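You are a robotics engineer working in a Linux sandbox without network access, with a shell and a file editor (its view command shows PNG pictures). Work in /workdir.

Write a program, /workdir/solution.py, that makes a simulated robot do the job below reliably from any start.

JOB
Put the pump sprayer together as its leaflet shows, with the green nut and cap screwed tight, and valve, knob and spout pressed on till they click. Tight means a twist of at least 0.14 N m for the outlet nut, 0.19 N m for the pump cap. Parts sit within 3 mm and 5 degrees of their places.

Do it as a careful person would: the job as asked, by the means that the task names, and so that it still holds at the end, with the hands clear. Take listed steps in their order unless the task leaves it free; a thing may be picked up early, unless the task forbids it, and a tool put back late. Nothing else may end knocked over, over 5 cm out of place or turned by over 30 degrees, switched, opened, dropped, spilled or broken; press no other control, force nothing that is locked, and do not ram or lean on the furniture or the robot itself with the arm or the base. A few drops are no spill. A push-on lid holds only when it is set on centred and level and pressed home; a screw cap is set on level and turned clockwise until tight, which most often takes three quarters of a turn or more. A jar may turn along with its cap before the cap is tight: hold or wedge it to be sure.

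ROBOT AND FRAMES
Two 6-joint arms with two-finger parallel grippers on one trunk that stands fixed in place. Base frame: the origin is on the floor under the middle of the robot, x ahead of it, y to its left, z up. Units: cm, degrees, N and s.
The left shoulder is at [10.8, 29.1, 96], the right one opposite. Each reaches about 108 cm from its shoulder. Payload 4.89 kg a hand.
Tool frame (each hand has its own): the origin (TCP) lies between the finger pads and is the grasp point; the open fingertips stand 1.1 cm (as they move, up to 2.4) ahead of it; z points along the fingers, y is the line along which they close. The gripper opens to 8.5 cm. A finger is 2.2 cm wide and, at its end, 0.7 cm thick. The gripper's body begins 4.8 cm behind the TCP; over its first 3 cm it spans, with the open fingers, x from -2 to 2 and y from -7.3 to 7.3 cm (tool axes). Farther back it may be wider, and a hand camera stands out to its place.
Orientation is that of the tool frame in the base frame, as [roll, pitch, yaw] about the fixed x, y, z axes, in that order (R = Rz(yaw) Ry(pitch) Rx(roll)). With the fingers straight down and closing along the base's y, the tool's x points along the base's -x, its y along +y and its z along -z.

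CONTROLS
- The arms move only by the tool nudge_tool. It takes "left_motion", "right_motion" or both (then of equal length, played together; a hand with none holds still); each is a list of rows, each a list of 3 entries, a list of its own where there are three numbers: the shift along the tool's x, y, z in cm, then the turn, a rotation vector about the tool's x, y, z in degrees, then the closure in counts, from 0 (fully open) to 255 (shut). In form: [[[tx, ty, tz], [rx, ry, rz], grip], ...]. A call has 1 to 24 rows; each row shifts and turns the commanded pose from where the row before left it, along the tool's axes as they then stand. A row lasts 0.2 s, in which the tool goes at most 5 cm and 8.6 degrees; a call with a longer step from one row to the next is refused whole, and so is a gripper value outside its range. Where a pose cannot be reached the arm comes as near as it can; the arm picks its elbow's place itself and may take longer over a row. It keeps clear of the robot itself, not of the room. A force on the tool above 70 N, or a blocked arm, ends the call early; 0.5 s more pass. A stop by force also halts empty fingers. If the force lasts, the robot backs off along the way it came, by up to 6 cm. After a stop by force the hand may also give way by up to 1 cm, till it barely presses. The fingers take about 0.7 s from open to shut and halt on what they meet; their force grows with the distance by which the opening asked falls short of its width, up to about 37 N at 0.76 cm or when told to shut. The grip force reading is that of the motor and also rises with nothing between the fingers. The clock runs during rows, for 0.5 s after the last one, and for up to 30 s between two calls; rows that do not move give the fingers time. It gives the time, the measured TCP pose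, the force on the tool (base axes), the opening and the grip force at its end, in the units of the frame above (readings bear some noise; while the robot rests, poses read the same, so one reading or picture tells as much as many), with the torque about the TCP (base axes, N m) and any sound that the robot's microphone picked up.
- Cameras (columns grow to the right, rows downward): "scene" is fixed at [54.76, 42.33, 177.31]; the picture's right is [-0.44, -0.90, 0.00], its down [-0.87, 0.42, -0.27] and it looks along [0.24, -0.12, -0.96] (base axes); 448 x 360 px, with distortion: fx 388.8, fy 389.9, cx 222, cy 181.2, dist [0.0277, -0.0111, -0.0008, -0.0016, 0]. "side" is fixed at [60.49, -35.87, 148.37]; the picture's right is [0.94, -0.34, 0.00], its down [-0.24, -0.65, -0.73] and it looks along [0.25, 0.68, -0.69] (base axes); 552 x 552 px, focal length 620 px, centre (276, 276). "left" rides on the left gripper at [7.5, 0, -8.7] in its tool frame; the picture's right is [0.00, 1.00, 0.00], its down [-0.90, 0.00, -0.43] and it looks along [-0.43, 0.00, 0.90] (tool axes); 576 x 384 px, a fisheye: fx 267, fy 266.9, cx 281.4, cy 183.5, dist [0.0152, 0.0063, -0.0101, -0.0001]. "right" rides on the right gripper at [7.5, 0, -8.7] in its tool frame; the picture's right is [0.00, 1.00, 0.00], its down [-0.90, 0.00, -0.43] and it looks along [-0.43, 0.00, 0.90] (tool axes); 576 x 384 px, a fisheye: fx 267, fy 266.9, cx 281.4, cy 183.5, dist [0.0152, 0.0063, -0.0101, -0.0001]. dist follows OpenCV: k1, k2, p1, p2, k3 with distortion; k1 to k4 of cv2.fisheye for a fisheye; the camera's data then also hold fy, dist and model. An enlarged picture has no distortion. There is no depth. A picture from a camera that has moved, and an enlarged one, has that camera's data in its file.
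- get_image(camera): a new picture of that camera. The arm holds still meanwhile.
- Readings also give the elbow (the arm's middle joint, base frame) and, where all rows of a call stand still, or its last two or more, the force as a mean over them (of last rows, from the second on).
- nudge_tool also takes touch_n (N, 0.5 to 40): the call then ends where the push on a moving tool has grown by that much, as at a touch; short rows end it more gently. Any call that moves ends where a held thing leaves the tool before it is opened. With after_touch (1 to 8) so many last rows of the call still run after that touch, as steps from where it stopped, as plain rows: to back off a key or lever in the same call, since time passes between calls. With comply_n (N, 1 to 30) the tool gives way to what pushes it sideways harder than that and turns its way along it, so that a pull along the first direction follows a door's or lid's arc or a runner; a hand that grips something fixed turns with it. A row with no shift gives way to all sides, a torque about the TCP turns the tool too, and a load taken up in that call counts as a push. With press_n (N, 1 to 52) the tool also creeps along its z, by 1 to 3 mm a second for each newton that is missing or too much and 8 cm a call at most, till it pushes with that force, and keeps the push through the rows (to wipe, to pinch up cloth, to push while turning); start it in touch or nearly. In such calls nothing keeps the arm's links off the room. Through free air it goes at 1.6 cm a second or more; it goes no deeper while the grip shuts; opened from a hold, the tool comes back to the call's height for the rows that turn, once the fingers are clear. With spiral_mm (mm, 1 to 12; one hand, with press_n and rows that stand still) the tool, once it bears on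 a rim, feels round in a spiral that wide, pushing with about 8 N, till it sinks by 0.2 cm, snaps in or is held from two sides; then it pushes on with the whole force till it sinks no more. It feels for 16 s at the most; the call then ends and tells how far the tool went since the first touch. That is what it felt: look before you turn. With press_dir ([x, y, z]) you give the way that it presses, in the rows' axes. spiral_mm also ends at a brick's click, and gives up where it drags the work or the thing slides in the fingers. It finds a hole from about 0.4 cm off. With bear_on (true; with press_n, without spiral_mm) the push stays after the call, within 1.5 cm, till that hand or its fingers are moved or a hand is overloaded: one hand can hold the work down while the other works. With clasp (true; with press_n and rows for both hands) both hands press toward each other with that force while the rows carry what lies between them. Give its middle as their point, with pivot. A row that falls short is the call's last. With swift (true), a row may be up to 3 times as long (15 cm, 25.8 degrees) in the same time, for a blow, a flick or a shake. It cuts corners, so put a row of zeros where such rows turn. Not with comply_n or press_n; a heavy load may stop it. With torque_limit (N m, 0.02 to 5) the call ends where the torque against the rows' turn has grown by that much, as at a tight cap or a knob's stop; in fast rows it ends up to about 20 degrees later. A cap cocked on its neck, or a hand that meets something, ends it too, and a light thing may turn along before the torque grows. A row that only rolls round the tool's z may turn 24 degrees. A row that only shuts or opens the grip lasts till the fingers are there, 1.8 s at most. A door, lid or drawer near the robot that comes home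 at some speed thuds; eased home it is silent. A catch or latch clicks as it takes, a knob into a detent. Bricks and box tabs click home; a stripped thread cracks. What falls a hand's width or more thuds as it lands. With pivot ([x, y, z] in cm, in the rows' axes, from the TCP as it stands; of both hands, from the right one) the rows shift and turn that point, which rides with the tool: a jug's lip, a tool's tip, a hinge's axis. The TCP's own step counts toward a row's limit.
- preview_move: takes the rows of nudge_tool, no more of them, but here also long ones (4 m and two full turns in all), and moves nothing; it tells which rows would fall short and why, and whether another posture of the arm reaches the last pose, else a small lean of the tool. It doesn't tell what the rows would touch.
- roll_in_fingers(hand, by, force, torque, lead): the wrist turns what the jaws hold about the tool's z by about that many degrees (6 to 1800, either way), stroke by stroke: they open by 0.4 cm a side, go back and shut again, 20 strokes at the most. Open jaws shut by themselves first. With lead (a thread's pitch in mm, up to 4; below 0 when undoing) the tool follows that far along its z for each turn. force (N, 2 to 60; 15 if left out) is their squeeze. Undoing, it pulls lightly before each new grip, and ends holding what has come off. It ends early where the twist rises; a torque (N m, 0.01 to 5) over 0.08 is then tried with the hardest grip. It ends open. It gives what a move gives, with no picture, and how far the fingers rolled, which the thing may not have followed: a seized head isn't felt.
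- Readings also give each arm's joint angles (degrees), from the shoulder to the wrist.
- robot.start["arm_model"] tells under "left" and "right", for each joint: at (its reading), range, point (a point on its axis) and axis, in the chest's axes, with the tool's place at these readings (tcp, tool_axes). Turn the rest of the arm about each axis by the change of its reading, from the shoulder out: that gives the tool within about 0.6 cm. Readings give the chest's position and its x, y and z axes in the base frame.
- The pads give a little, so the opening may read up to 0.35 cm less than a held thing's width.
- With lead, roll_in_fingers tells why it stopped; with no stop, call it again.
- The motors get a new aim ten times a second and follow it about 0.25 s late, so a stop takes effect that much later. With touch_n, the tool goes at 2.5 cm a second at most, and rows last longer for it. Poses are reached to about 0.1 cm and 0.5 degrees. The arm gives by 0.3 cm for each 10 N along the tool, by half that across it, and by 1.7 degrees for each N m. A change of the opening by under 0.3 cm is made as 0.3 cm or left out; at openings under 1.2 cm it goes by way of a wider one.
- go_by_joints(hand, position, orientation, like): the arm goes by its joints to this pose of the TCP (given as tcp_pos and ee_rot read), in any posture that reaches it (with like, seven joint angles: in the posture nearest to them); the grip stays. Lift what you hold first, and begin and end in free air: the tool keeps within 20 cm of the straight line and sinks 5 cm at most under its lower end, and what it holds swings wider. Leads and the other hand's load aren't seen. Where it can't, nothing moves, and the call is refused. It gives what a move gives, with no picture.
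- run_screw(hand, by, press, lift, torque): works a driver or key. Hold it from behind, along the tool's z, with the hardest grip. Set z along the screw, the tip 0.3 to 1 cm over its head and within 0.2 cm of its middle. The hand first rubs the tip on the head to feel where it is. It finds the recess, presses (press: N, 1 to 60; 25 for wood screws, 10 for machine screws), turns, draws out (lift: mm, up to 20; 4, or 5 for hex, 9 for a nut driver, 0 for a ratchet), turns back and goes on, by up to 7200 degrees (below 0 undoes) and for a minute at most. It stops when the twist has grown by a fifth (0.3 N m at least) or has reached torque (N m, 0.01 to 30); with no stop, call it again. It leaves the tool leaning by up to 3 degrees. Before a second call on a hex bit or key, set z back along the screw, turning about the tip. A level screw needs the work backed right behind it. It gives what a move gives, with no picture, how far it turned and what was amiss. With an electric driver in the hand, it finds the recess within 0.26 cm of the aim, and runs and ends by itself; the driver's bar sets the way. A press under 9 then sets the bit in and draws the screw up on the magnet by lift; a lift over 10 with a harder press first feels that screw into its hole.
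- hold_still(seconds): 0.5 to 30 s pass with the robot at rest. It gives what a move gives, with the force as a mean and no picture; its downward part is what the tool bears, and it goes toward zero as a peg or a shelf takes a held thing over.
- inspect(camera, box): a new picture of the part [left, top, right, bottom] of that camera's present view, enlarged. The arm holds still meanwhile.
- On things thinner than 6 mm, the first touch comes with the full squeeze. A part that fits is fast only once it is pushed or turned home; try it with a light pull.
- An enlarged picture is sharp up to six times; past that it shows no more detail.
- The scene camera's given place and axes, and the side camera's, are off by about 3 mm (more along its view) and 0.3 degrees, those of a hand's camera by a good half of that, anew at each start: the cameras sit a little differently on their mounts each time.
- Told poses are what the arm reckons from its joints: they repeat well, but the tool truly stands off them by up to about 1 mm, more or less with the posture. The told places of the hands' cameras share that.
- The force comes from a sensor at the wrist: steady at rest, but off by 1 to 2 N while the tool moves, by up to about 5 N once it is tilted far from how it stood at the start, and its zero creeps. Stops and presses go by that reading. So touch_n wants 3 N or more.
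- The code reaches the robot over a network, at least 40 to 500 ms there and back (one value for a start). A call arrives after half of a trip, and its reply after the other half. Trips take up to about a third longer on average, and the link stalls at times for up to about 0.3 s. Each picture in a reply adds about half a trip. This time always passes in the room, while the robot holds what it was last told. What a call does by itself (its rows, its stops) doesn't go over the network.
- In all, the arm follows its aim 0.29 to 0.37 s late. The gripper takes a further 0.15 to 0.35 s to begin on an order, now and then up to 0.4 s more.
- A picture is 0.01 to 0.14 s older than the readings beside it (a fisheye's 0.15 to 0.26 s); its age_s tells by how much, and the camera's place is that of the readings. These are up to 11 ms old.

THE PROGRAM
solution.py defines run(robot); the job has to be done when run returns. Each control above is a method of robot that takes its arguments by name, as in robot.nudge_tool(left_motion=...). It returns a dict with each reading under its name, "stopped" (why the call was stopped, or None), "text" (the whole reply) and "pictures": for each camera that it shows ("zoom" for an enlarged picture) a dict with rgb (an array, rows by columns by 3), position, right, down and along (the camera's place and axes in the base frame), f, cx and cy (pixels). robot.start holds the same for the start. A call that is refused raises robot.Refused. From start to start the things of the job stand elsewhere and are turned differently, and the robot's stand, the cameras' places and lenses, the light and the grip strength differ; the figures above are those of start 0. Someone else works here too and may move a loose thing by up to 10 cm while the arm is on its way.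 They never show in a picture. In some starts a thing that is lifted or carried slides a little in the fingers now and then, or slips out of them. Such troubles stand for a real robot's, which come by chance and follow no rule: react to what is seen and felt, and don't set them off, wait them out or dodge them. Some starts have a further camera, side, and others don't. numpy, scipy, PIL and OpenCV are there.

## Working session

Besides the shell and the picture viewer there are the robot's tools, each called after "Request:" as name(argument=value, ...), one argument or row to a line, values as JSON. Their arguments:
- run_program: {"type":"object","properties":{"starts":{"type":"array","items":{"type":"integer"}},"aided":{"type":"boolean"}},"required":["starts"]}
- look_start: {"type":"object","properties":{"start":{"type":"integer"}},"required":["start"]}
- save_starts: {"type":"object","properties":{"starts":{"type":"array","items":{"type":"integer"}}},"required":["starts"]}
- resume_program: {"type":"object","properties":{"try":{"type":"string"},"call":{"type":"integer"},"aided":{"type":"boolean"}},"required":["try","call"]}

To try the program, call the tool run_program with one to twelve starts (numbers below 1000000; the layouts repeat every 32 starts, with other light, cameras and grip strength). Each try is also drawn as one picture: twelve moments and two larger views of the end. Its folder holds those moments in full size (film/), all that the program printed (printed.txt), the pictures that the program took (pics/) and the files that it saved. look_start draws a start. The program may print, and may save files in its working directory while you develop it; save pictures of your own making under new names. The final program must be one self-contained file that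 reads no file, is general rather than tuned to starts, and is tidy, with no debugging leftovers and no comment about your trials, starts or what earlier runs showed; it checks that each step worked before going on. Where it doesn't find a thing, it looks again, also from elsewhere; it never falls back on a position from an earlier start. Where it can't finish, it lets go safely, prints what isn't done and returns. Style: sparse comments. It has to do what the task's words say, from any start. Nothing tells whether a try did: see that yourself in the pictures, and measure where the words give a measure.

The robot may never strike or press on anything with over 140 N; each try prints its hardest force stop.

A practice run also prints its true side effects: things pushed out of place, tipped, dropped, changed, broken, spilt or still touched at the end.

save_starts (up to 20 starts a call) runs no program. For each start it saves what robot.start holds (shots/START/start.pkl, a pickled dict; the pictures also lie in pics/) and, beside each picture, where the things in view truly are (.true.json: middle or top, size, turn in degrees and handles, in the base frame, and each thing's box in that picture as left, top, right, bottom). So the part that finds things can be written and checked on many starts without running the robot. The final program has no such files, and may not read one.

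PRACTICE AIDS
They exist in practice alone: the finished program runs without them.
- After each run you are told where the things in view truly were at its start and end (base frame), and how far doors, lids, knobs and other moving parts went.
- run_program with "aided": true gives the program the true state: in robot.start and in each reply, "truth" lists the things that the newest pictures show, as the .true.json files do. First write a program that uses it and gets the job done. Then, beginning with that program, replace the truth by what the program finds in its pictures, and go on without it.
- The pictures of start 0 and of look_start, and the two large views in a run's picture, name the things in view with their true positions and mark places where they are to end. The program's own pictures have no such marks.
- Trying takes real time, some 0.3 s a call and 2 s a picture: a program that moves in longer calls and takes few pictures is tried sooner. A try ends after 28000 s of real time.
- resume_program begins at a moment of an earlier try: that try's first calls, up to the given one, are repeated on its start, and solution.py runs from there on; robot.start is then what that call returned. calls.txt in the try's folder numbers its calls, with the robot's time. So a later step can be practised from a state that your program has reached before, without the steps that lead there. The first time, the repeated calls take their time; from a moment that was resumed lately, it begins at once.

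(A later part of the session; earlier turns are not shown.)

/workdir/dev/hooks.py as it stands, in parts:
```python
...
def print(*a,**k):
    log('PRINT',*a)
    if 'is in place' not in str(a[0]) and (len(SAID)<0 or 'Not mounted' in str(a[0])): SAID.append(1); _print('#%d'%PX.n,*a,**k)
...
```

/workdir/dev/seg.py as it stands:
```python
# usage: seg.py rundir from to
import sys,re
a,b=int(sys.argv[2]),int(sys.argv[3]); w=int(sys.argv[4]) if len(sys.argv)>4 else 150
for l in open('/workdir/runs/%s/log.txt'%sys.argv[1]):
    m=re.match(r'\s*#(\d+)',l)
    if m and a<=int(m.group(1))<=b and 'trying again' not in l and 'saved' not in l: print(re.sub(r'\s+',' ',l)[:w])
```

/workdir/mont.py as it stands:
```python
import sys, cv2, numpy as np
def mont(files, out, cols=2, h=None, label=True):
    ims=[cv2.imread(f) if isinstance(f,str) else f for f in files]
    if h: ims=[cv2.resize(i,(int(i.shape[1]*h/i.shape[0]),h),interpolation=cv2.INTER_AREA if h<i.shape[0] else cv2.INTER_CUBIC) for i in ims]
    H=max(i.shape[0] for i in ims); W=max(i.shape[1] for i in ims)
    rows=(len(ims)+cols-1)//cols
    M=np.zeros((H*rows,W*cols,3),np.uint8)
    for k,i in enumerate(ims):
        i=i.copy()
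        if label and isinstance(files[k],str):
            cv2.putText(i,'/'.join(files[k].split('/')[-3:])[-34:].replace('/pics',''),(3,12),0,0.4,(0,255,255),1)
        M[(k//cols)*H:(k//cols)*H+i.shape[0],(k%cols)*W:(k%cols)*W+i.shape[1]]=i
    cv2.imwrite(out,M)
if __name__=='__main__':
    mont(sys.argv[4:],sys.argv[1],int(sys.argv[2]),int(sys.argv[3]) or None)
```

View /workdir/tmp/m.png

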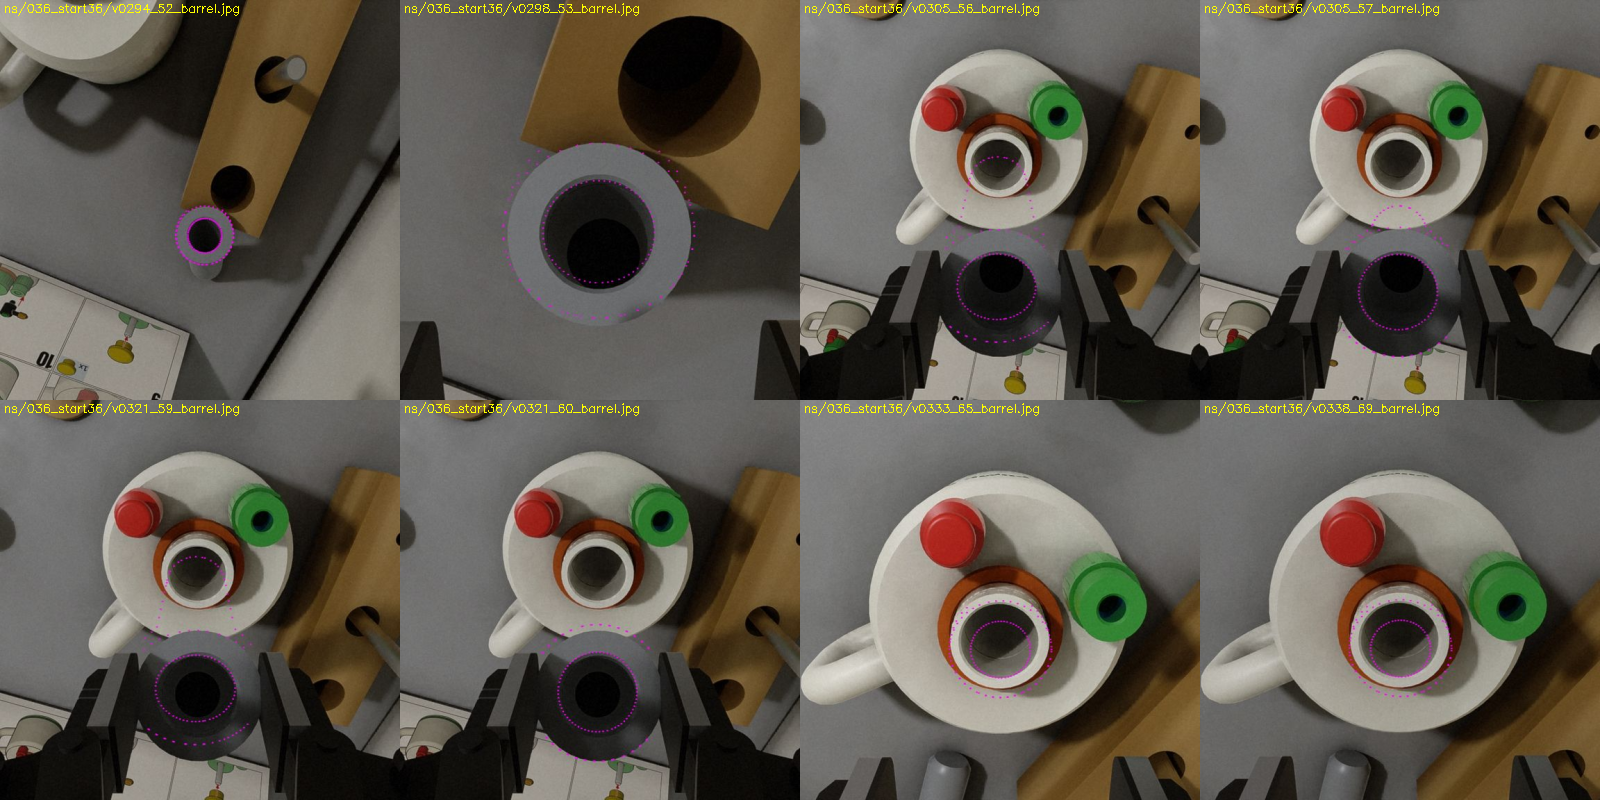

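```bash
cd /workdir && python3 dev/seg.py 036_start35 226 280 130 | head -22; R=runs/036_start35; python3 mont.py tmp/m.png 4 400 $(ls $R/v02[3-5]*ring.jpg | head -4) $(ls runs/036_start36/v05[2-6]*knob.jpg | sed -n '4,7p') runs/036_start39/v0042*tube.jpg $(ls runs/036_start39/v0045*tube.jpg | head -1) runs/036_start40/v0271*plunger.jpg $(ls runs/036_start40/v0274*plunger.jpg | head -1)
```

```text
#226 t322 fit v0226_35_ring 0.79 d [-0.13 -0.13 -0.01] r [ 0. 0. -0.] 
#226 t322 take ring [64.8 29.33 72.39] tilt 0 truth@226 [64.8, 29.3, 72.4] tilt 0 yaw -8.0 
#230 t328 took ring 0.82 0.9 37.3 [ 0.5 0.4 -0.5] 
#231 t330 PRINT DROP ring [60. 30. 96.] 
 #232 t332 nudge_tool: thud 
#234 t334 TROUBLE the ring left the fingers < mount bring insert hover travel travel check 
#234 t334 free_hand None 
#237 t338 PRINT FIND ring 
#239 t339 SEARCH 0.0s v0239_36_ring none 
#242 t342 SEARCH 1.6s v0242_37_ring 0.32 d [0. 0. 0.] r [0. 0. 0.] 
#252 t347 SEARCH 2.6s v0252_38_ring 0.28 d [0. 0. 0.] r [0. 0. 0.] 
#255 t355 SEARCH 1.5s v0255_39_ring 0.39 d [0. 0. 0.] r [0. 0. 0.] 
#258 t360 SEARCH 1.7s v0258_40_ring 0.19 d [0. 0. 0.] r [0. 0. 0.] 
#261 t366 SEARCH 0.0s v0261_41_ring none 
#264 t369 SEARCH 1.1s v0264_42_ring 0.02 d [0. 0. 0.] r [0. 0. 0.] 
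#267 t374 SEARCH 1.2s v0267_43_ring 0.44 d [0. 0. 0.] r [0. 0. 0.] 
#270 t379 SEARCH 0.0s v0270_44_ring none 
#273 t382 SEARCH 0.0s v0273_45_ring none 
#276 t385 SEARCH 1.0s v0276_46_ring 0.36 d [0. 0. 0.] r [0. 0. 0.] 
#279 t390 SEARCH 0.0s v0279_47_ring none 
#279 t390 PRINT Not mounted: ring, barrel, plunger, cap, knob, spout. The reason: the ring is not to be found. 
#279 t390 free_hand None 
```

View /workdir/tmp/m.png

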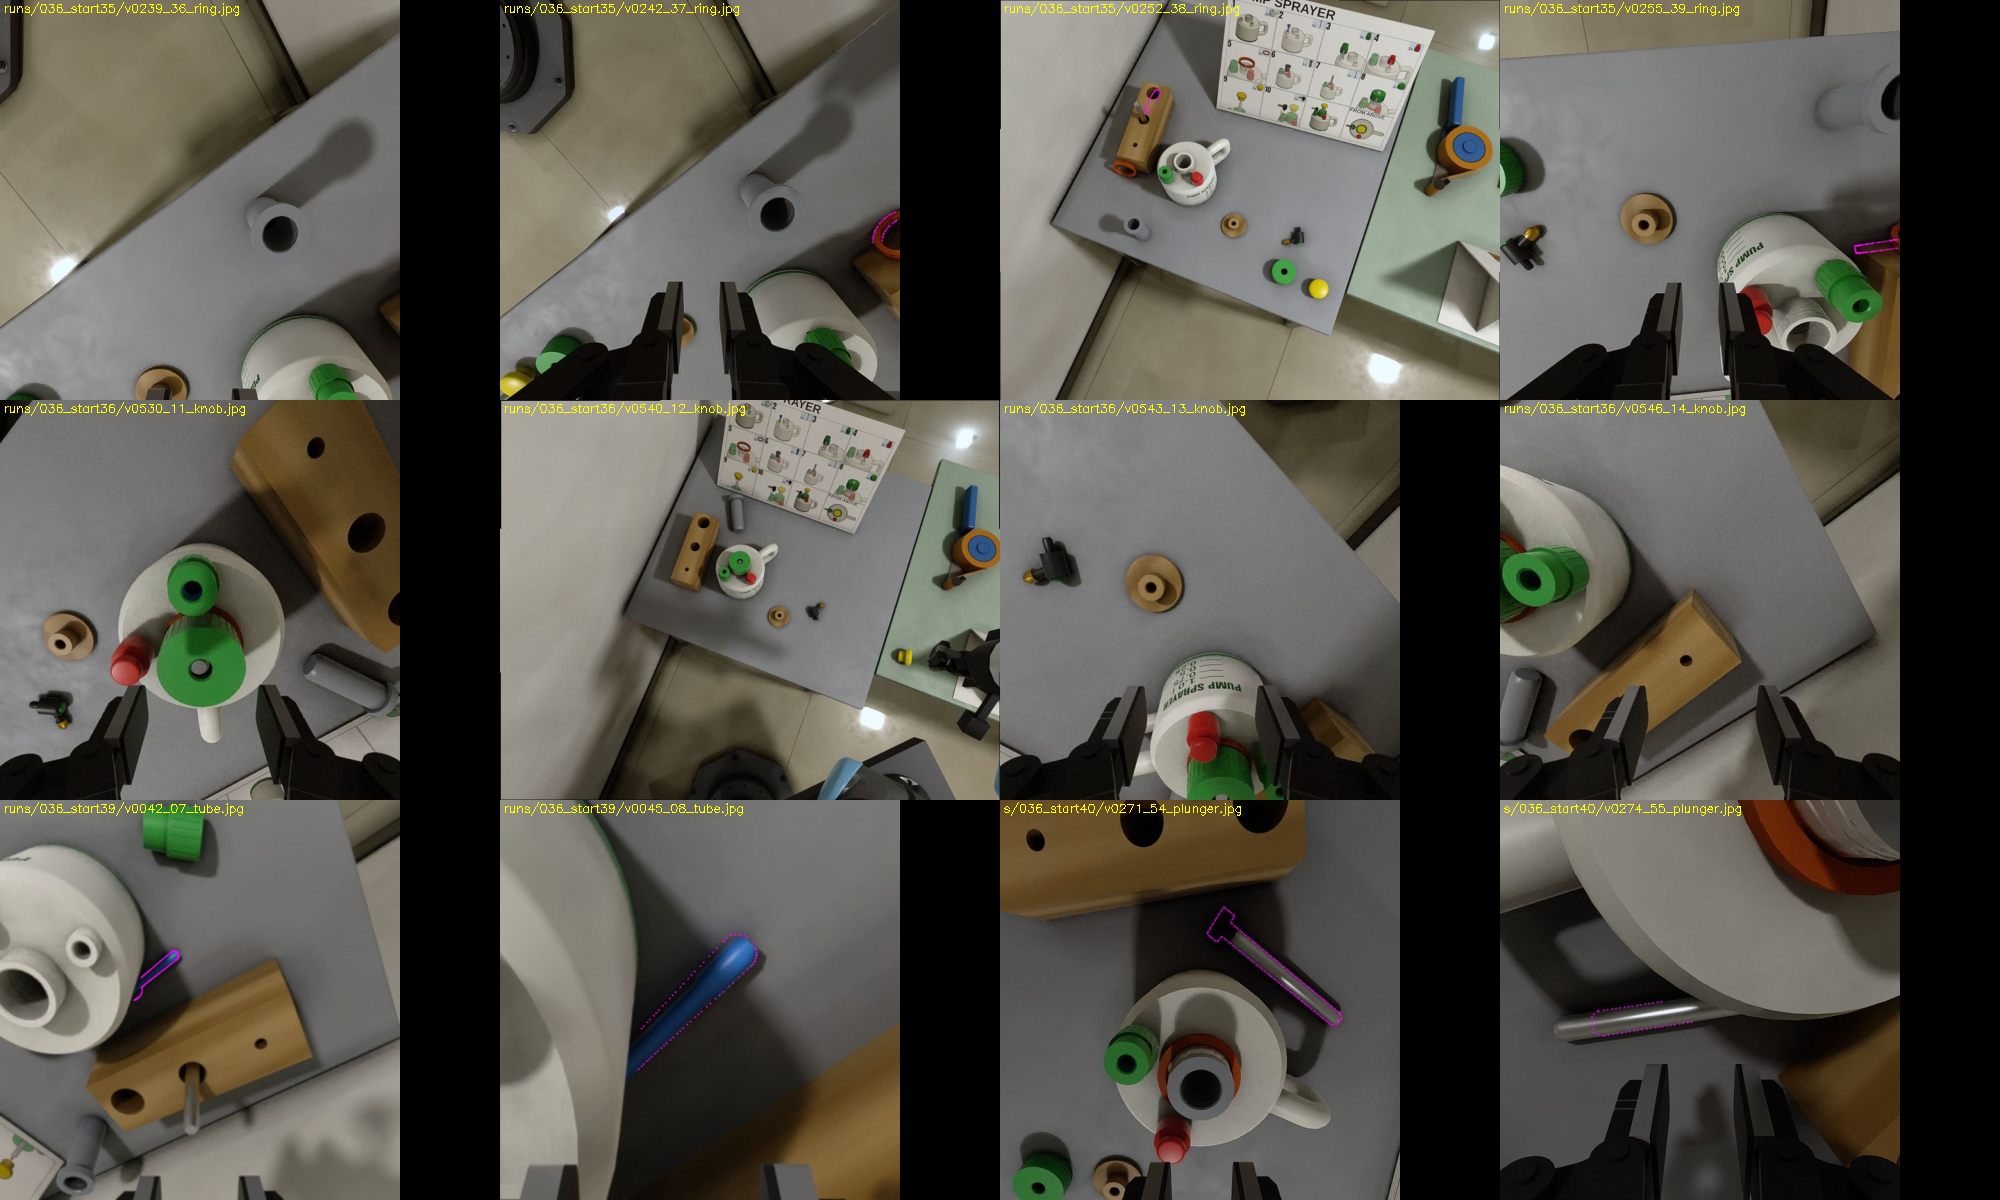

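```bash
cd /workdir && python3 dev/seg.py 036_start38 52 103 170 | grep -v "plan\|free_hand" | head -30; python3 dev/seg.py 036_start42 210 262 170 | grep -v "plan\|free_hand" | head -24; python3 dev/seg.py 036_start35 70 96 170 | grep -v "plan\|free_hand" | head -16;
```

```text
#52 t115 fit v0052_15_tank 0.61 d [-0.05 0.02 -0. ] r [-0. 0. -0.3] 
#52 t115 fit v0052_16_tank 0.76 d [ 2.91 -1.37 -0. ] r [ -0. 0. -66.5] 
#52 t115 VERIFY v0052_17_tube none 
#52 t115 TROUBLE the tube is not seen in its place < _run_code <module> run run mount fell_in verify 
#52 t115 PRINT FIND tube 
#54 t118 SEARCH 1.7s v0054_18_tube 0.72 d [0. 0. 0.] r [0. 0. 0.] 
#54 t118 found [76.16 39.37 77.02] [ 0.34 -0.52 -0.78] truth@54 [77.8, 37.1, 72.6] tilt 88 yaw 33.0 cpu 1.7 
#54 t118 PRINT STUDY tube 
#57 t127 fit v0057_19_tube 0.33 d [-0.35 2.1 -0. ] r [ -0. 0. -13.3] 
#57 t127 fit v0057_20_tube 0.48 d [ 1.34 -0.42 -0. ] r [ 0. -0. 12.8] 
#57 t127 SEARCH 1.9s v0057_21_tube 0.63 d [0. 0. 0.] r [0. 0. 0.] 
#61 t136 fit v0061_22_tube none 
#61 t136 fit v0061_23_tube 0.92 d [1.77 4.54 0. ] r [ -0. 0. -165.4] 
#64 t142 fit v0064_24_tube 0.72 d [-0.02 0.03 0. ] r [0. 0. 0.3] 
#64 t142 take tube [80.81 39.58 72.6 ] tilt 87 truth@64 [80.8, 39.7, 72.6] tilt 88 yaw 49.0 
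#68 t150 took tube 1.65 1.7 40.6 [-0.7 -1.6 -3. ] 
#71 t156 fit v0071_25_tube 0.82 d [ 0.03 -0.06 -0.01] r [ 0.2 2.3 -0.3] 
#72 t158 lower from [ 0.74 -11.13 3.18] truth@72 [79.7, 17.4, 75.1] tilt 88 yaw 1.0 
 #73 t160 nudge_tool: row 8 (left hand): touch 
#73 t160 lowered to [ 0.72 -11.11 0.74] [-1.2 -1. 0.5] 
#79 t168 fit v0079_26_tube 0.75 d [0.12 0.02 0. ] r [-0. 0. 0.6] 
#79 t168 take tube [79.68 17.23 72.71] tilt 90 truth@79 [79.8, 17.4, 72.6] tilt 88 yaw 1.0 
#84 t177 TROUBLE the tube was missed < run mount bring fetch pick_up take 
#87 t182 PRINT STUDY tube 
#90 t187 fit v0090_27_tube 0.74 d [-0.21 0.43 -0. ] r [-0. -0. 3.8] 
#95 t198 fit v0095_28_tube 0.74 d [0.07 0.14 0. ] r [-0.1 -0. -0.6] 
#95 t198 take tube [79.53 17.81 72.71] tilt 90 truth@95 [79.6, 17.8, 72.6] tilt 88 yaw 4.0 
#100 t208 TROUBLE the tube was missed < run mount bring fetch pick_up take 
#103 t212 PRINT STUDY tube 
#210 t423 TROUBLE the valve left the fingers < mount bring fetch set_down hover travel travel check 
#213 t428 PRINT FIND valve 
#215 t429 SEARCH 0.7s v0215_41_valve 0.75 d [0. 0. 0.] r [0. 0. 0.] 
#215 t429 found [76.87 36.5 73.25] [ 0.01 -1. -0. ] truth@215 [77.0, 36.6, 73.3] tilt 90 yaw 0.0 cpu 0.7 
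#219 t438 fit v0219_42_valve 0.92 d [ 0.07 -0.1 -0. ] r [ 0.1 0. -0.1] 
#219 t438 take valve [76.94 36.39 73.25] tilt 90 truth@219 [77.0, 36.6, 73.3] tilt 90 yaw 0.0 
#224 t448 TROUBLE the valve was missed < run mount bring fetch pick_up take 
#227 t453 PRINT STUDY valve 
#230 t460 fit v0230_43_valve 0.78 d [ 0.04 0.33 -0.03] r [-0. 0. -1.8] 
#234 t470 fit v0234_44_valve 0.91 d [ 0.03 -0.09 -0.02] r [-0.1 -0. -0.2] 
#234 t470 take valve [77.01 36.63 73.2 ] tilt 90 truth@234 [77.1, 36.8, 73.2] tilt 90 yaw -2.0 
#239 t479 TROUBLE the valve was missed < run mount bring fetch pick_up take 
#242 t484 PRINT STUDY valve 
#245 t491 fit v0245_45_valve 0.86 d [ 0.03 0.5 -0.02] r [-0. 0. 0.2] 
#249 t499 fit v0249_46_valve 0.89 d [-0.03 -0.06 -0.01] r [-0.1 -0. -0. ] 
#249 t499 take valve [77.02 37.07 73.16] tilt 90 truth@249 [77.1, 37.2, 73.2] tilt 90 yaw -2.0 
#253 t506 took valve 2.41 2.5 36.1 [-2. 0.5 -2.2] 
#256 t512 fit v0256_47_valve 0.66 d [-0.05 -0.04 0.04] r [ 0.1 -0.1 -0.2] 
#256 t512 fit v0256_48_valve 0.67 d [-0.03 -0.04 0.03] r [ 0.1 0.5 -0.1] 
#257 t514 lower from [-13. -2.45 2.36] truth@257 [76.3, 34.1, 76.0] tilt 0 yaw 123.0 
 #258 t517 nudge_tool: row 8 (left hand): touch 
#258 t517 lowered to [-12.97 -2.48 -0.07] [4.8 1. 2.3] 
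#260 t520 PRINT STUDY valve 
#72 t99 fit v0072_12_nut 0.71 d [0.03 0.05 0.04] r [0.2 0.7 0.3] 
#73 t100 lower from [ 12.25 -16.27 2.32] truth@73 [78.6, 12.0, 76.2] tilt 0 yaw 170.0 
 #74 t102 nudge_tool: row 7 (left hand): touch 
#74 t102 lowered to [ 12.29 -16.31 0.13] [-0.1 -0.8 0.1] 
#80 t111 fit v0080_13_nut 0.79 d [-0.05 0.01 0.01] r [-0.2 0.1 0. ] 
#80 t111 take nut [78.64 11.95 74.12] tilt 0 truth@80 [78.6, 11.9, 74.0] tilt 0 yaw 170.0 
#85 t118 TROUBLE the nut was missed < run mount bring fetch pick_up take 
#88 t122 PRINT STUDY nut 
#91 t124 fit v0091_14_nut 0.18 d [ 2.06 -0.21 -0. ] r [0. 0. 0.] 
#91 t124 fit v0091_15_nut 0.31 d [ 1.54 -2.45 -0. ] r [ 0. -0. 0.] 
#91 t124 SEARCH 2.4s v0091_16_nut 0.45 d [0. 0. 0.] r [0. 0. 0.] 
#91 t124 PRINT FIND nut 
#93 t128 SEARCH 1.3s v0093_17_nut 0.89 d [0. 0. 0.] r [0. 0. 0.] 
#93 t128 found [82.42 6.97 73.98] [-0. -0. 1.] truth@93 [82.4, 6.9, 74.0] tilt 0 yaw 169.0 cpu 1.4 
```

```bash
cd /workdir && python3 dev/seg.py 036_start34 585 640 170 | grep -v "free_hand" | head -30; python3 dev/seg.py 036_start38 540 660 150 | grep -v "free_hand\|_tank\|touch" | head -44
```

```text
#588 t989 fit v0588_15_spout 0.77 d [ 0.06 -0.31 -0. ] r [0. 0. 0.2] 
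#588 t989 take spout [65.2 5.41 72.85] tilt 90 truth@588 [65.2, 5.3, 72.9] tilt 90 yaw 39.0 
#592 t996 took spout 2.07 2.08 31.0 [ 0.4 0.5 -0.2] 
#595 t999 fit v0595_16_spout 0.66 d [-0.02 -0.06 -0.03] r [-0.2 1.6 -0.9] 
#595 t999 fit v0595_17_spout 0.67 d [-0.02 -0.06 -0.02] r [-0.6 1.6 -0.8] 
#596 t1000 lower from [27.92 -1.17 3.37] truth@596 [59.5, 15.9, 75.2] tilt 90 yaw 60.0 
 #597 t1003 nudge_tool: row 7 (left hand): touch 
#597 t1003 lowered to [27.92 -1.16 1.03] [ 0.7 -0.1 1.6] 
#599 t1006 plan spout 4.94 up tilt 45 roll 3 cpu 6.3 
#602 t1016 fit v0602_18_spout 0.88 d [ 0.07 0.02 -0. ] r [-0. -0. -0.5] 
#602 t1016 take spout [59.48 15.97 72.84] tilt 90 truth@602 [59.5, 15.9, 72.9] tilt 90 yaw 60.0 
#606 t1022 took spout 2.07 2.08 30.6 [-0.2 1.7 0.8] 
#609 t1029 fit v0609_19_spout 0.37 d [-0.05 -0.04 -0.04] r [ 0.3 -4.1 -0.4] 
#609 t1029 fit v0609_20_spout 0.50 d [-0.34 -0.02 0.23] r [ 0.4 33.5 -0.3] 
#609 t1029 TROUBLE the spout cannot be made out in the fingers < run mount bring fetch set_down insert hover 
#612 t1036 fit v0612_21_spout 0.35 d [-0.03 -0.04 -0. ] r [ 0.4 -1.4 -0.3] 
#612 t1036 fit v0612_22_spout 0.52 d [-0.37 -0.07 0.24] r [ 0.1 32.4 0.5] 
#612 t1036 fit v0612_23_rest 0.85 d [-0.08 -0.21 -0. ] r [-0. 0. 0.] 
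#615 t1044 fit v0615_24_spout 0.53 d [0.01 0.02 0.02] r [ 0.2 -0.5 -0.6] 
#615 t1044 fit v0615_25_spout 0.53 d [0.01 0.02 0.02] r [ 0.2 -0.5 -0.6] 
#616 t1045 lower from [31.52 1.01 3.34] truth@616 [59.4, 15.8, 75.3] tilt 51 yaw 178.0 
 #617 t1047 nudge_tool: row 6 (left hand): touch 
#617 t1047 lowered to [31.5 1.02 1.34] [-0.7 1.2 0.5] 
#619 t1050 plan spout 4.82 up tilt 45 roll -82 cpu 7.8 
#622 t1061 fit v0622_26_spout 0.69 d [ 0.34 0.38 -0. ] r [-0. -0. -2.7] 
#622 t1061 take spout [59.81 16.36 73.16] tilt 90 truth@622 [59.8, 16.2, 72.9] tilt 90 yaw 177.0 
#626 t1068 took spout 2.04 2.08 30.9 [-0.7 0.5 0.4] 
#629 t1073 fit v0629_27_spout 0.46 d [-0.06 -0.05 0.01] r [ 0.3 -0.3 -0. ] 
#629 t1073 fit v0629_28_spout 0.55 d [ 0.32 -0.05 -0.21] r [ -0.1 -20.2 -0. ] 
#629 t1073 fit v0629_29_rest 0.87 d [ 0.01 -0.01 -0. ] r [-0. 0. -0.] 
#540 t961 PRINT FIND cap 
#542 t962 SEARCH 0.5s v0542_23_cap 0.73 d [0. 0. 0.] r [0. 0. 0.] 
#542 t962 found [67.34 9.37 73.55] [-0. 0. 1.] truth@542 [67.4, 9.4, 73.5] tilt 180 yaw -14.0 cpu 0.5 
#542 t962 plan cap 1.34 mount tilt 0 roll -47 cpu 0.1 
#545 t967 fit v0545_24_cap 0.82 d [-0.04 -0.02 0.02] r [0. 0. 0.] 
#545 t967 take cap [67.3 9.35 73.57] tilt 0 truth@545 [67.4, 9.4, 73.5] tilt 180 yaw -14.0 
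#549 t975 took cap 5.05 5.18 40.7 [ 0.8 1. -0.4] 
#552 t980 fit v0552_25_cap 0.60 d [-0.23 -0.02 -0.08] r [-0. 1.1 -0. ] 
#552 t980 fit v0552_26_cap 0.62 d [-0.48 -0.03 -0.28] r [-0. 4. 0.] 
#555 t985 lower from [-0.02 0.01 18.88] truth@555 [72.4, 32.3, 92.9] tilt 179 yaw -25.0 
#556 t989 lowered to [-0.03 -0.02 13.4 ] [0.2 0.6 1.1] 
#557 t990 lower from [-0.02 -0.02 13.71] truth@557 [72.4, 32.3, 87.8] tilt 179 yaw -25.0 
#558 t991 lowered to [-0.02 -0.03 13.43] [1.3 1.1 1.5] 
#562 t998 fit v0562_28_cap 0.57 d [ 0.01 -0. 0.01] r [ 0. 0.3 -0. ] 
#562 t998 fit v0562_29_cap 0.61 d [-0.24 -0.01 -0.17] r [-0. 2.5 0. ] 
#565 t1003 lower from [-0.01 0.04 18.87] truth@565 [72.5, 32.6, 93.0] tilt 179 yaw -104.0 
#566 t1005 lowered to [-0.03 0.03 17.95] [-0.4 0.8 1.6] 
#571 t1010 fit v0571_31_cap 0.56 d [ 0.01 0.02 -0.01] r [-0. -0.1 -0. ] 
#571 t1010 fit v0571_32_cap 0.58 d [-0.27 0.01 -0.17] r [-0. 2.4 0. ] 
#574 t1015 lower from [ 0.11 -0.15 18.89] truth@574 [72.5, 32.4, 93.0] tilt 179 yaw -104.0 
#575 t1019 lowered to [ 0.07 -0.14 13.42] [0.1 0.5 1.4] 
#582 t1028 lower from [ 0.04 -0.07 13.7 ] truth@582 [72.5, 32.5, 87.8] tilt 179 yaw -104.0 
#583 t1029 lowered to [ 0.05 -0.06 13.43] [0.5 0.4 1.5] 
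#587 t1034 fit v0587_34_cap 0.58 d [-0.04 0.04 0. ] r [0. 0.1 0. ] 
#587 t1034 fit v0587_35_cap 0.60 d [-0.29 0. -0.18] r [0. 2.7 0. ] 
#592 t1042 lower from [ 0.09 0.2 18.87] truth@592 [72.6, 32.8, 92.9] tilt 179 yaw -105.0 
#593 t1045 lowered to [ 0.06 0.23 13.43] [-0.2 1. 0.4] 
#596 t1049 lower from [ 0.02 -0.05 13.71] truth@596 [72.4, 32.5, 87.8] tilt 179 yaw -105.0 
#597 t1050 lowered to [ 0.02 -0.07 13.41] [0. 0.3 1.4] 
#601 t1055 fit v0601_37_cap 0.57 d [ 0.06 -0.04 0.01] r [-0. 0.1 0. ] 
#601 t1055 fit v0601_38_cap 0.59 d [-0.23 -0.04 -0.14] r [-0. 2.4 0. ] 
#604 t1060 lower from [-0.16 -0.06 18.88] truth@604 [72.3, 32.5, 93.0] tilt 179 yaw -104.0 
#605 t1064 lowered to [-0.17 -0.03 13.41] [0.5 1.1 1.9] 
#608 t1068 lower from [ 0. 0.02 13.69] truth@608 [72.5, 32.5, 87.8] tilt 179 yaw -104.0 
#609 t1069 lowered to [-0.01 0.01 13.4 ] [0.5 0.5 0.9] 
#613 t1074 fit v0613_40_cap 0.59 d [-0.05 0. -0.03] r [ 0. 0.2 -0. ] 
#613 t1074 fit v0613_41_cap 0.61 d [-0.32 -0.01 -0.19] r [-0. 2.6 0. ] 
#616 t1079 lower from [ 0.14 -0. 18.99] truth@616 [72.6, 32.5, 93.0] tilt 179 yaw -105.0 
#617 t1083 lowered to [ 0.18 -0.05 13.44] [0.4 0.7 1.2] 
#620 t1086 lower from [-0.03 -0.06 13.72] truth@620 [72.4, 32.5, 87.8] tilt 179 yaw -105.0 
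#621 t1088 lowered to [-0.02 -0.09 13.42] [0.9 0.6 1.1] 
#625 t1092 fit v0625_43_cap 0.58 d [ 0.05 -0.01 -0.03] r [-0.1 -0.1 -0. ] 
#625 t1092 fit v0625_44_cap 0.58 d [ 0.05 -0.01 -0.03] r [-0.1 -0.1 -0. ] 
#630 t1100 lower from [-0.11 0.15 18.91] truth@630 [72.4, 32.7, 92.9] tilt 178 yaw -105.0 
```

```bash
cd /workdir && sed -n '80,85p' runs/036_start38/calls.txt | cut -c1-220; sed -n '220,225p' runs/036_start42/calls.txt | cut -c1-220; R=runs/036_start38; python3 mont.py tmp/m.png 4 400 $R/v0054_18*.jpg $R/v0079_26*.jpg $R/v0542_23*.jpg $R/v0545_24*.jpg $R/v0552_25*.jpg runs/036_start42/v0219_42*.jpg runs/036_start42/v0249_46*.jpg runs/036_start34/v0609_20*.jpg; grep "plan tube\|plan valve" $R/log.txt runs/036_start42/log.txt | cut -c14-100 | head -24
```

```text
80 169.4 s nudge_tool
81 171.7 s nudge_tool
82 173.5 s nudge_tool
83 175.1 s nudge_tool
84 176.9 s nudge_tool
85 178.1 s nudge_tool
220 439.6 s nudge_tool
221 442.3 s nudge_tool
222 444.2 s nudge_tool
223 446.3 s nudge_tool
224 447.9 s nudge_tool
225 449.1 s nudge_tool
t38/log.txt:#25 t63 plan tube 3.56 mount  tilt 30 roll -49 cpu 1.0
t38/log.txt:#54 t118 plan tube 12.23 any CLAMP tilt 5 roll 109 cpu 3.2
t38/log.txt:#57 t127 plan tube 5.2 mount  tilt 44 roll 31 cpu 0.2
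t38/log.txt:#61 t136 plan tube 4.76 lie  tilt 27 roll 36 cpu 1.2
t38/log.txt:#75 t163 plan tube 3.88 mount  tilt 46 roll 54 cpu 0.2
t38/log.txt:#87 t182 plan tube 4.87 mount  tilt 40 roll -121 cpu 0.2
t38/log.txt:#90 t187 plan tube 5.1 mount  tilt 41 roll -126 cpu 0.2
t38/log.txt:#103 t212 plan tube 4.64 mount  tilt 40 roll 56 cpu 0.2
t38/log.txt:#106 t217 plan tube 4.49 mount  tilt 41 roll 45 cpu 0.2
t38/log.txt:#119 t242 plan tube 7.1 mount  tilt 41 roll 45 cpu 0.2
t38/log.txt:#122 t247 plan tube 5.15 mount  tilt 40 roll -128 cpu 0.3
t38/log.txt:#135 t272 plan tube 4.72 mount  tilt 40 roll 54 cpu 0.2
t38/log.txt:#138 t278 plan tube 4.09 mount  tilt 40 roll 59 cpu 0.3
t38/log.txt:#151 t302 plan tube 4.6 mount  tilt 40 roll -121 cpu 0.3
t38/log.txt:#154 t308 plan tube 31.72 lie CLAMP tilt 0 roll 64 cpu 2.3
t38/log.txt:#154 t308 plan tube 2.49 lie  tilt 3 roll 61 cpu 1.2
t38/log.txt:#154 t308 plan tube 31.72 lie CLAMP tilt 0 roll 64 cpu 2.4
t38/log.txt:#154 t308 plan tube 31.61 lie CLAMP tilt 0 roll 64 cpu 2.8
t38/log.txt:#172 t348 plan tube 3.13 lie  tilt 3 roll 61 cpu 1.0
t38/log.txt:#176 t355 plan tube 2.61 lie  tilt 3 roll 63 cpu 1.1
t38/log.txt:#190 t379 plan tube 4.3 mount  tilt 40 roll 107 cpu 0.3
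t38/log.txt:#193 t382 plan tube 4.29 mount  tilt 40 roll 105 cpu 0.3
t38/log.txt:#395 t710 plan valve 3.31 lie  tilt 0 roll -21 cpu 2.1
t38/log.txt:#412 t742 plan valve 3.75 up  tilt 35 roll -56 cpu 0.8
```

View /workdir/tmp/m.png

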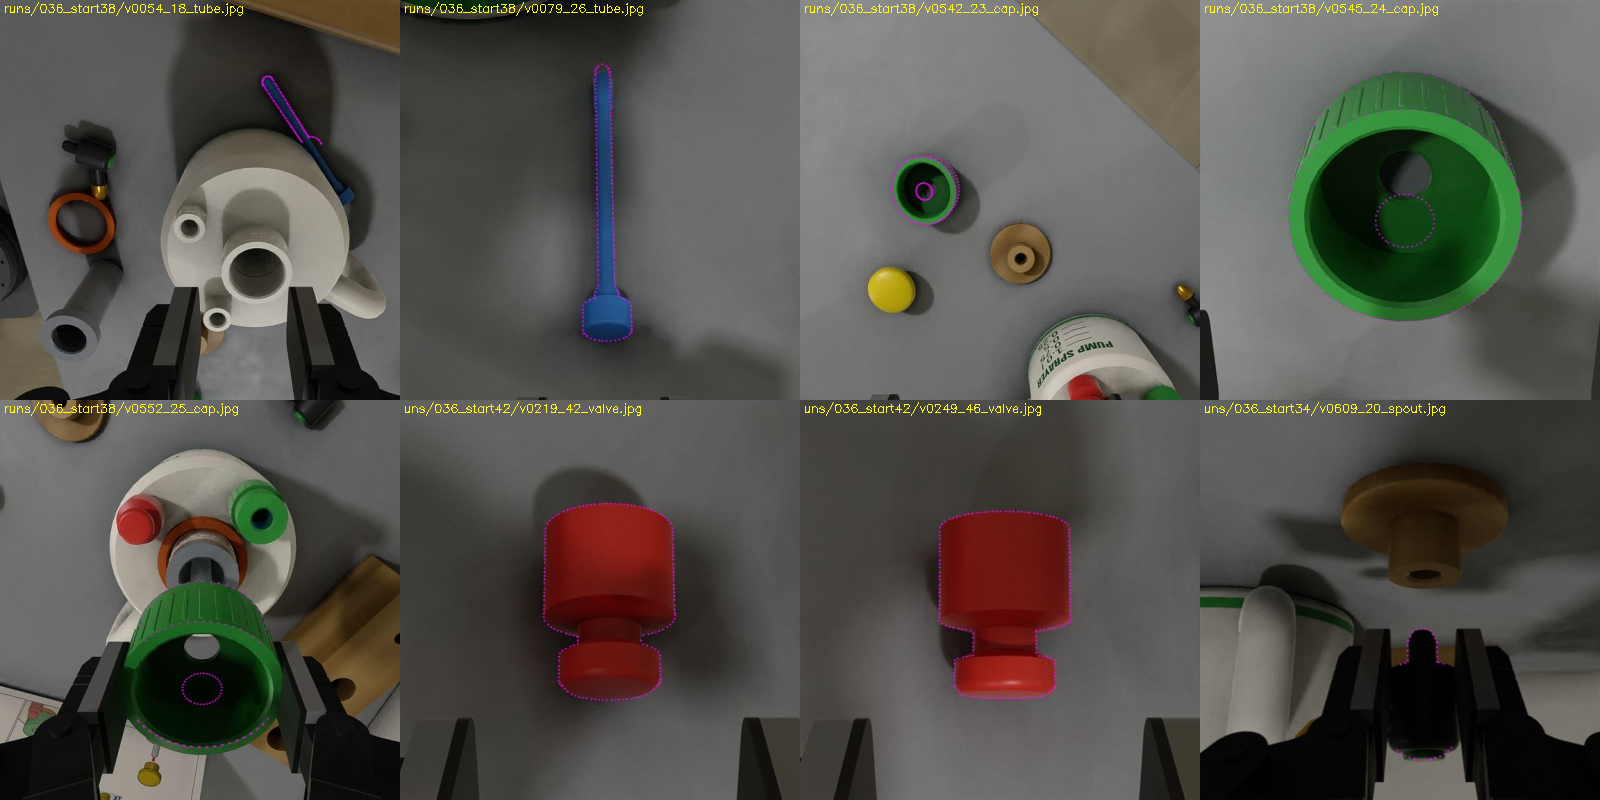

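```bash
cd /workdir && cat > solution.py <<'E'
import cv2
def run(robot):
    s=robot.start
    print({k:s[k] for k in ('left_finger_gap','left_grip_force','left_force','left_tcp_pos','left_ee_rot','stopped') if k in s})
    r=robot.hold_still(seconds=1.0); print({k:r[k] for k in ('left_finger_gap','left_grip_force','left_force')})
    p=robot.inspect(camera='left',box=[210,230,360,380])['pictures']['zoom']['rgb']; cv2.imwrite('z.png',p[...,::-1])
E
```

```text
(no output)
```

Request:
resume_program(
  try="036_start38",
  call=82,
)

```text
start 38: the program ran to its end; ended at 176 s after 2 calls; force stops 0; side effects: ps tube is still touched; picture: runs/037_start38/film.png
truly, at the start (base frame, cm): sprayer tank middle [75.7, 30.6, 78.5], turned -35.0 degrees; suction tube middle [74.2, 49.8, 79.1], turned -108.0 degrees; sealing ring middle [58.5, 31.2, 72.4], turned 93.0 degrees; pump barrel middle [59.6, 26.0, 76.9], turned 23.0 degrees; pump plunger middle [80.4, 47.8, 80.0], turned -108.0 degrees; outlet nut middle [70.8, -2.6, 73.4], turned -116.0 degrees; safety valve middle [85.7, 4.8, 73.2], turned 4.0 degrees; pump cap middle [64.3, 9.7, 73.5], turned 20.0 degrees; pump knob middle [89.9, 13.2, 73.5], turned 77.0 degrees; spray spout middle [60.0, 36.1, 72.9], turned 67.0 degrees; spout rest middle [67.2, 19.3, 73.2], turned -90.0 degrees
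truly, at the end (base frame, cm): sprayer tank middle [75.9, 30.7, 78.5], turned -30.0 degrees; suction tube middle [79.6, 17.8, 72.6], turned 4.0 degrees; sealing ring middle [58.5, 31.2, 72.4], turned 93.0 degrees; pump barrel middle [59.6, 26.0, 76.9], turned 23.0 degrees; pump plunger middle [80.4, 47.8, 80.0], turned -108.0 degrees; outlet nut middle [70.8, -2.6, 73.4], turned -116.0 degrees; safety valve middle [85.7, 4.8, 73.2], turned 4.0 degrees; pump cap middle [64.3, 9.7, 73.5], turned 20.0 degrees; pump knob middle [89.9, 13.2, 73.5], turned 77.0 degrees; spray spout middle [60.0, 36.1, 72.9], turned 67.0 degrees; spout rest middle [67.2, 19.3, 73.2], turned -90.0 degrees; sprayer leaflet middle [106.3, 20.9, 85.3], turned -89.0 degrees; parts block middle [80.2, 47.9, 75.7], turned -108.0 degrees; blue tape gun middle [106.6, -23.2, 74.9], turned -170.0 degrees
{'left_finger_gap': 0.0, 'left_grip_force': 32.0, 'left_force': [-2.1, -1.7, -0.5], 'left_tcp_pos': [79.61, 9.71, 74.74], 'left_ee_rot': [172.8, -44.8, 95.4], 'stopped': None}
{'left_finger_gap': 0.0, 'left_grip_force': 32.3, 'left_force': [-2.0, -1.3, -1.0]}
```

Request:
resume_program(
  try="036_start42",
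  call=222,
)

```text
start 42: the program ran to its end; ended at 447 s after 2 calls; force stops 0; side effects: ps valve is still touched; picture: runs/038_start42/film.png
truly, at the start (base frame, cm): sprayer tank middle [91.6, 38.2, 78.5], turned 3.0 degrees; suction tube middle [84.1, 53.9, 79.1], turned -83.0 degrees; sealing ring middle [84.9, 4.8, 72.4], turned 121.0 degrees; pump barrel middle [98.5, 17.3, 76.9], turned 158.0 degrees; pump plunger middle [90.6, 54.7, 80.0], turned -83.0 degrees; outlet nut middle [106.5, 11.0, 73.4], turned -160.0 degrees; safety valve middle [76.9, 39.5, 73.2], turned -59.0 degrees; pump cap middle [81.4, 13.1, 73.5], turned 91.0 degrees; pump knob middle [71.8, 23.4, 73.5], turned 69.0 degrees; spray spout middle [98.8, 7.8, 72.9], turned 123.0 degrees
truly, at the end (base frame, cm): sprayer tank middle [91.7, 39.0, 78.5], turned 9.0 degrees; suction tube middle [84.2, 37.9, 79.1], turned -115.0 degrees; sealing ring middle [84.9, 4.8, 72.4], turned 121.0 degrees; pump barrel middle [88.3, 20.6, 74.0], turned -149.0 degrees; pump plunger middle [90.6, 54.7, 80.0], turned -83.0 degrees; outlet nut middle [84.2, 37.8, 84.7], turned 124.0 degrees; safety valve middle [77.1, 36.8, 73.2], turned -2.0 degrees; pump cap middle [81.4, 13.1, 73.5], turned 91.0 degrees; pump knob middle [71.8, 23.4, 73.5], turned 69.0 degrees; spray spout middle [98.8, 7.8, 72.9], turned 123.0 degrees; spout rest middle [82.2, 24.3, 73.2], turned -90.0 degrees; parts block middle [90.3, 54.7, 75.7], turned -83.0 degrees
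{'left_finger_gap': 1.88, 'left_grip_force': 35.8, 'left_force': [-2.5, -2.0, 1.5], 'left_tcp_pos': [76.42, 34.8, 75.28], 'left_ee_rot': [159.3, -43.3, 104.6], 'stopped': None}
{'left_finger_gap': 1.88, 'left_grip_force': 35.5, 'left_force': [-3.1, -1.8, 2.0]}
```

```bash
cd /workdir && R=runs/036_start38; python3 dev/seg.py 036_start38 36 53 130 | grep "fit\|VERI"; python3 mont.py tmp/m.png 4 400 $R/v0052_15*.jpg $R/v0052_16*.jpg runs/035_start11/v0454_79*.jpg runs/035_start11/v0454_80*.jpg; python3 dev/seg.py 036_start42 355 380 130 | grep "fit\|VERI\|FIND\|SEARCH\|found\|took\|done"
```

```text
#42 t94 fit v0042_07_tank 0.70 d [-0.04 -0.04 -0. ] r [-0. -0. -0.1] 
#42 t94 VERIFY v0042_08_tube 0.00 d [0. 0. 0.] r [0. 0. 0.] 
#45 t98 fit v0045_09_tank 0.63 d [0.05 0.04 0. ] r [-0. -0. 0.1] 
#45 t98 fit v0045_10_tank 0.76 d [-0.48 -1.38 0. ] r [ 0. -0. 29.5] 
#45 t98 VERIFY v0045_11_tube none 
#48 t104 fit v0048_12_tank 0.56 d [ 0.01 0.04 -0. ] r [ 0. 0. -1.3] 
#48 t104 fit v0048_13_tank 0.67 d [-2.55 -2.68 -0. ] r [ -0. 0. -76.6] 
#48 t104 VERIFY v0048_14_tube none 
#52 t115 fit v0052_15_tank 0.61 d [-0.05 0.02 -0. ] r [-0. 0. -0.3] 
#52 t115 fit v0052_16_tank 0.76 d [ 2.91 -1.37 -0. ] r [ -0. 0. -66.5] 
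#52 t115 VERIFY v0052_17_tube none 
#356 t704 took barrel 3.93 4.08 35.2 [3.3 1.8 0.6] 
#359 t711 fit v0359_69_barrel 0.78 d [-0.14 0.04 0.22] r [-0. -0.6 -0. ] 
#359 t711 fit v0359_70_tank none 
#359 t711 fit v0359_71_tank none 
#362 t716 fit v0362_72_tank 0.39 d [ 0.01 -0.15 -0. ] r [ 0. 0. -0.1] 
#362 t716 fit v0362_73_tank 0.39 d [ 5.89 0.76 -0. ] r [ 0. -0. 179.9] 
#362 t716 PRINT FIND tank 
#364 t719 SEARCH 3.9s v0364_74_tank none 
#367 t729 SEARCH 8.6s v0367_75_tank 0.72 d [0. 0. 0.] r [0. 0. 0.] 
#367 t729 found [91.29 38.8 78.5 ] [0. 0. 1.] truth@367 [91.4, 38.9, 78.5] tilt 0 yaw 9.0 cpu 12.7 
#370 t744 fit v0370_76_barrel 0.76 d [-0.01 0. 0.09] r [ 0. -0.1 0. ] 
#370 t744 fit v0370_77_tank none 
#370 t744 fit v0370_78_tank none 
#373 t748 fit v0373_79_tank 0.41 d [ 0.02 -0.16 -0. ] r [ 0. 0. -0.4] 
#373 t748 fit v0373_80_tank 0.41 d [ 5.9 0.76 -0. ] r [ 0. -0. 179.6] 
#373 t748 PRINT FIND tank 
#375 t752 SEARCH 4.1s v0375_81_tank none 
#378 t762 SEARCH 9.2s v0378_82_tank 0.73 d [0. 0. 0.] r [0. 0. 0.] 
#378 t762 found [91.28 38.79 78.5 ] [0. 0. 1.] truth@378 [91.4, 38.9, 78.5] tilt 0 yaw 9.0 cpu 13.5 
```

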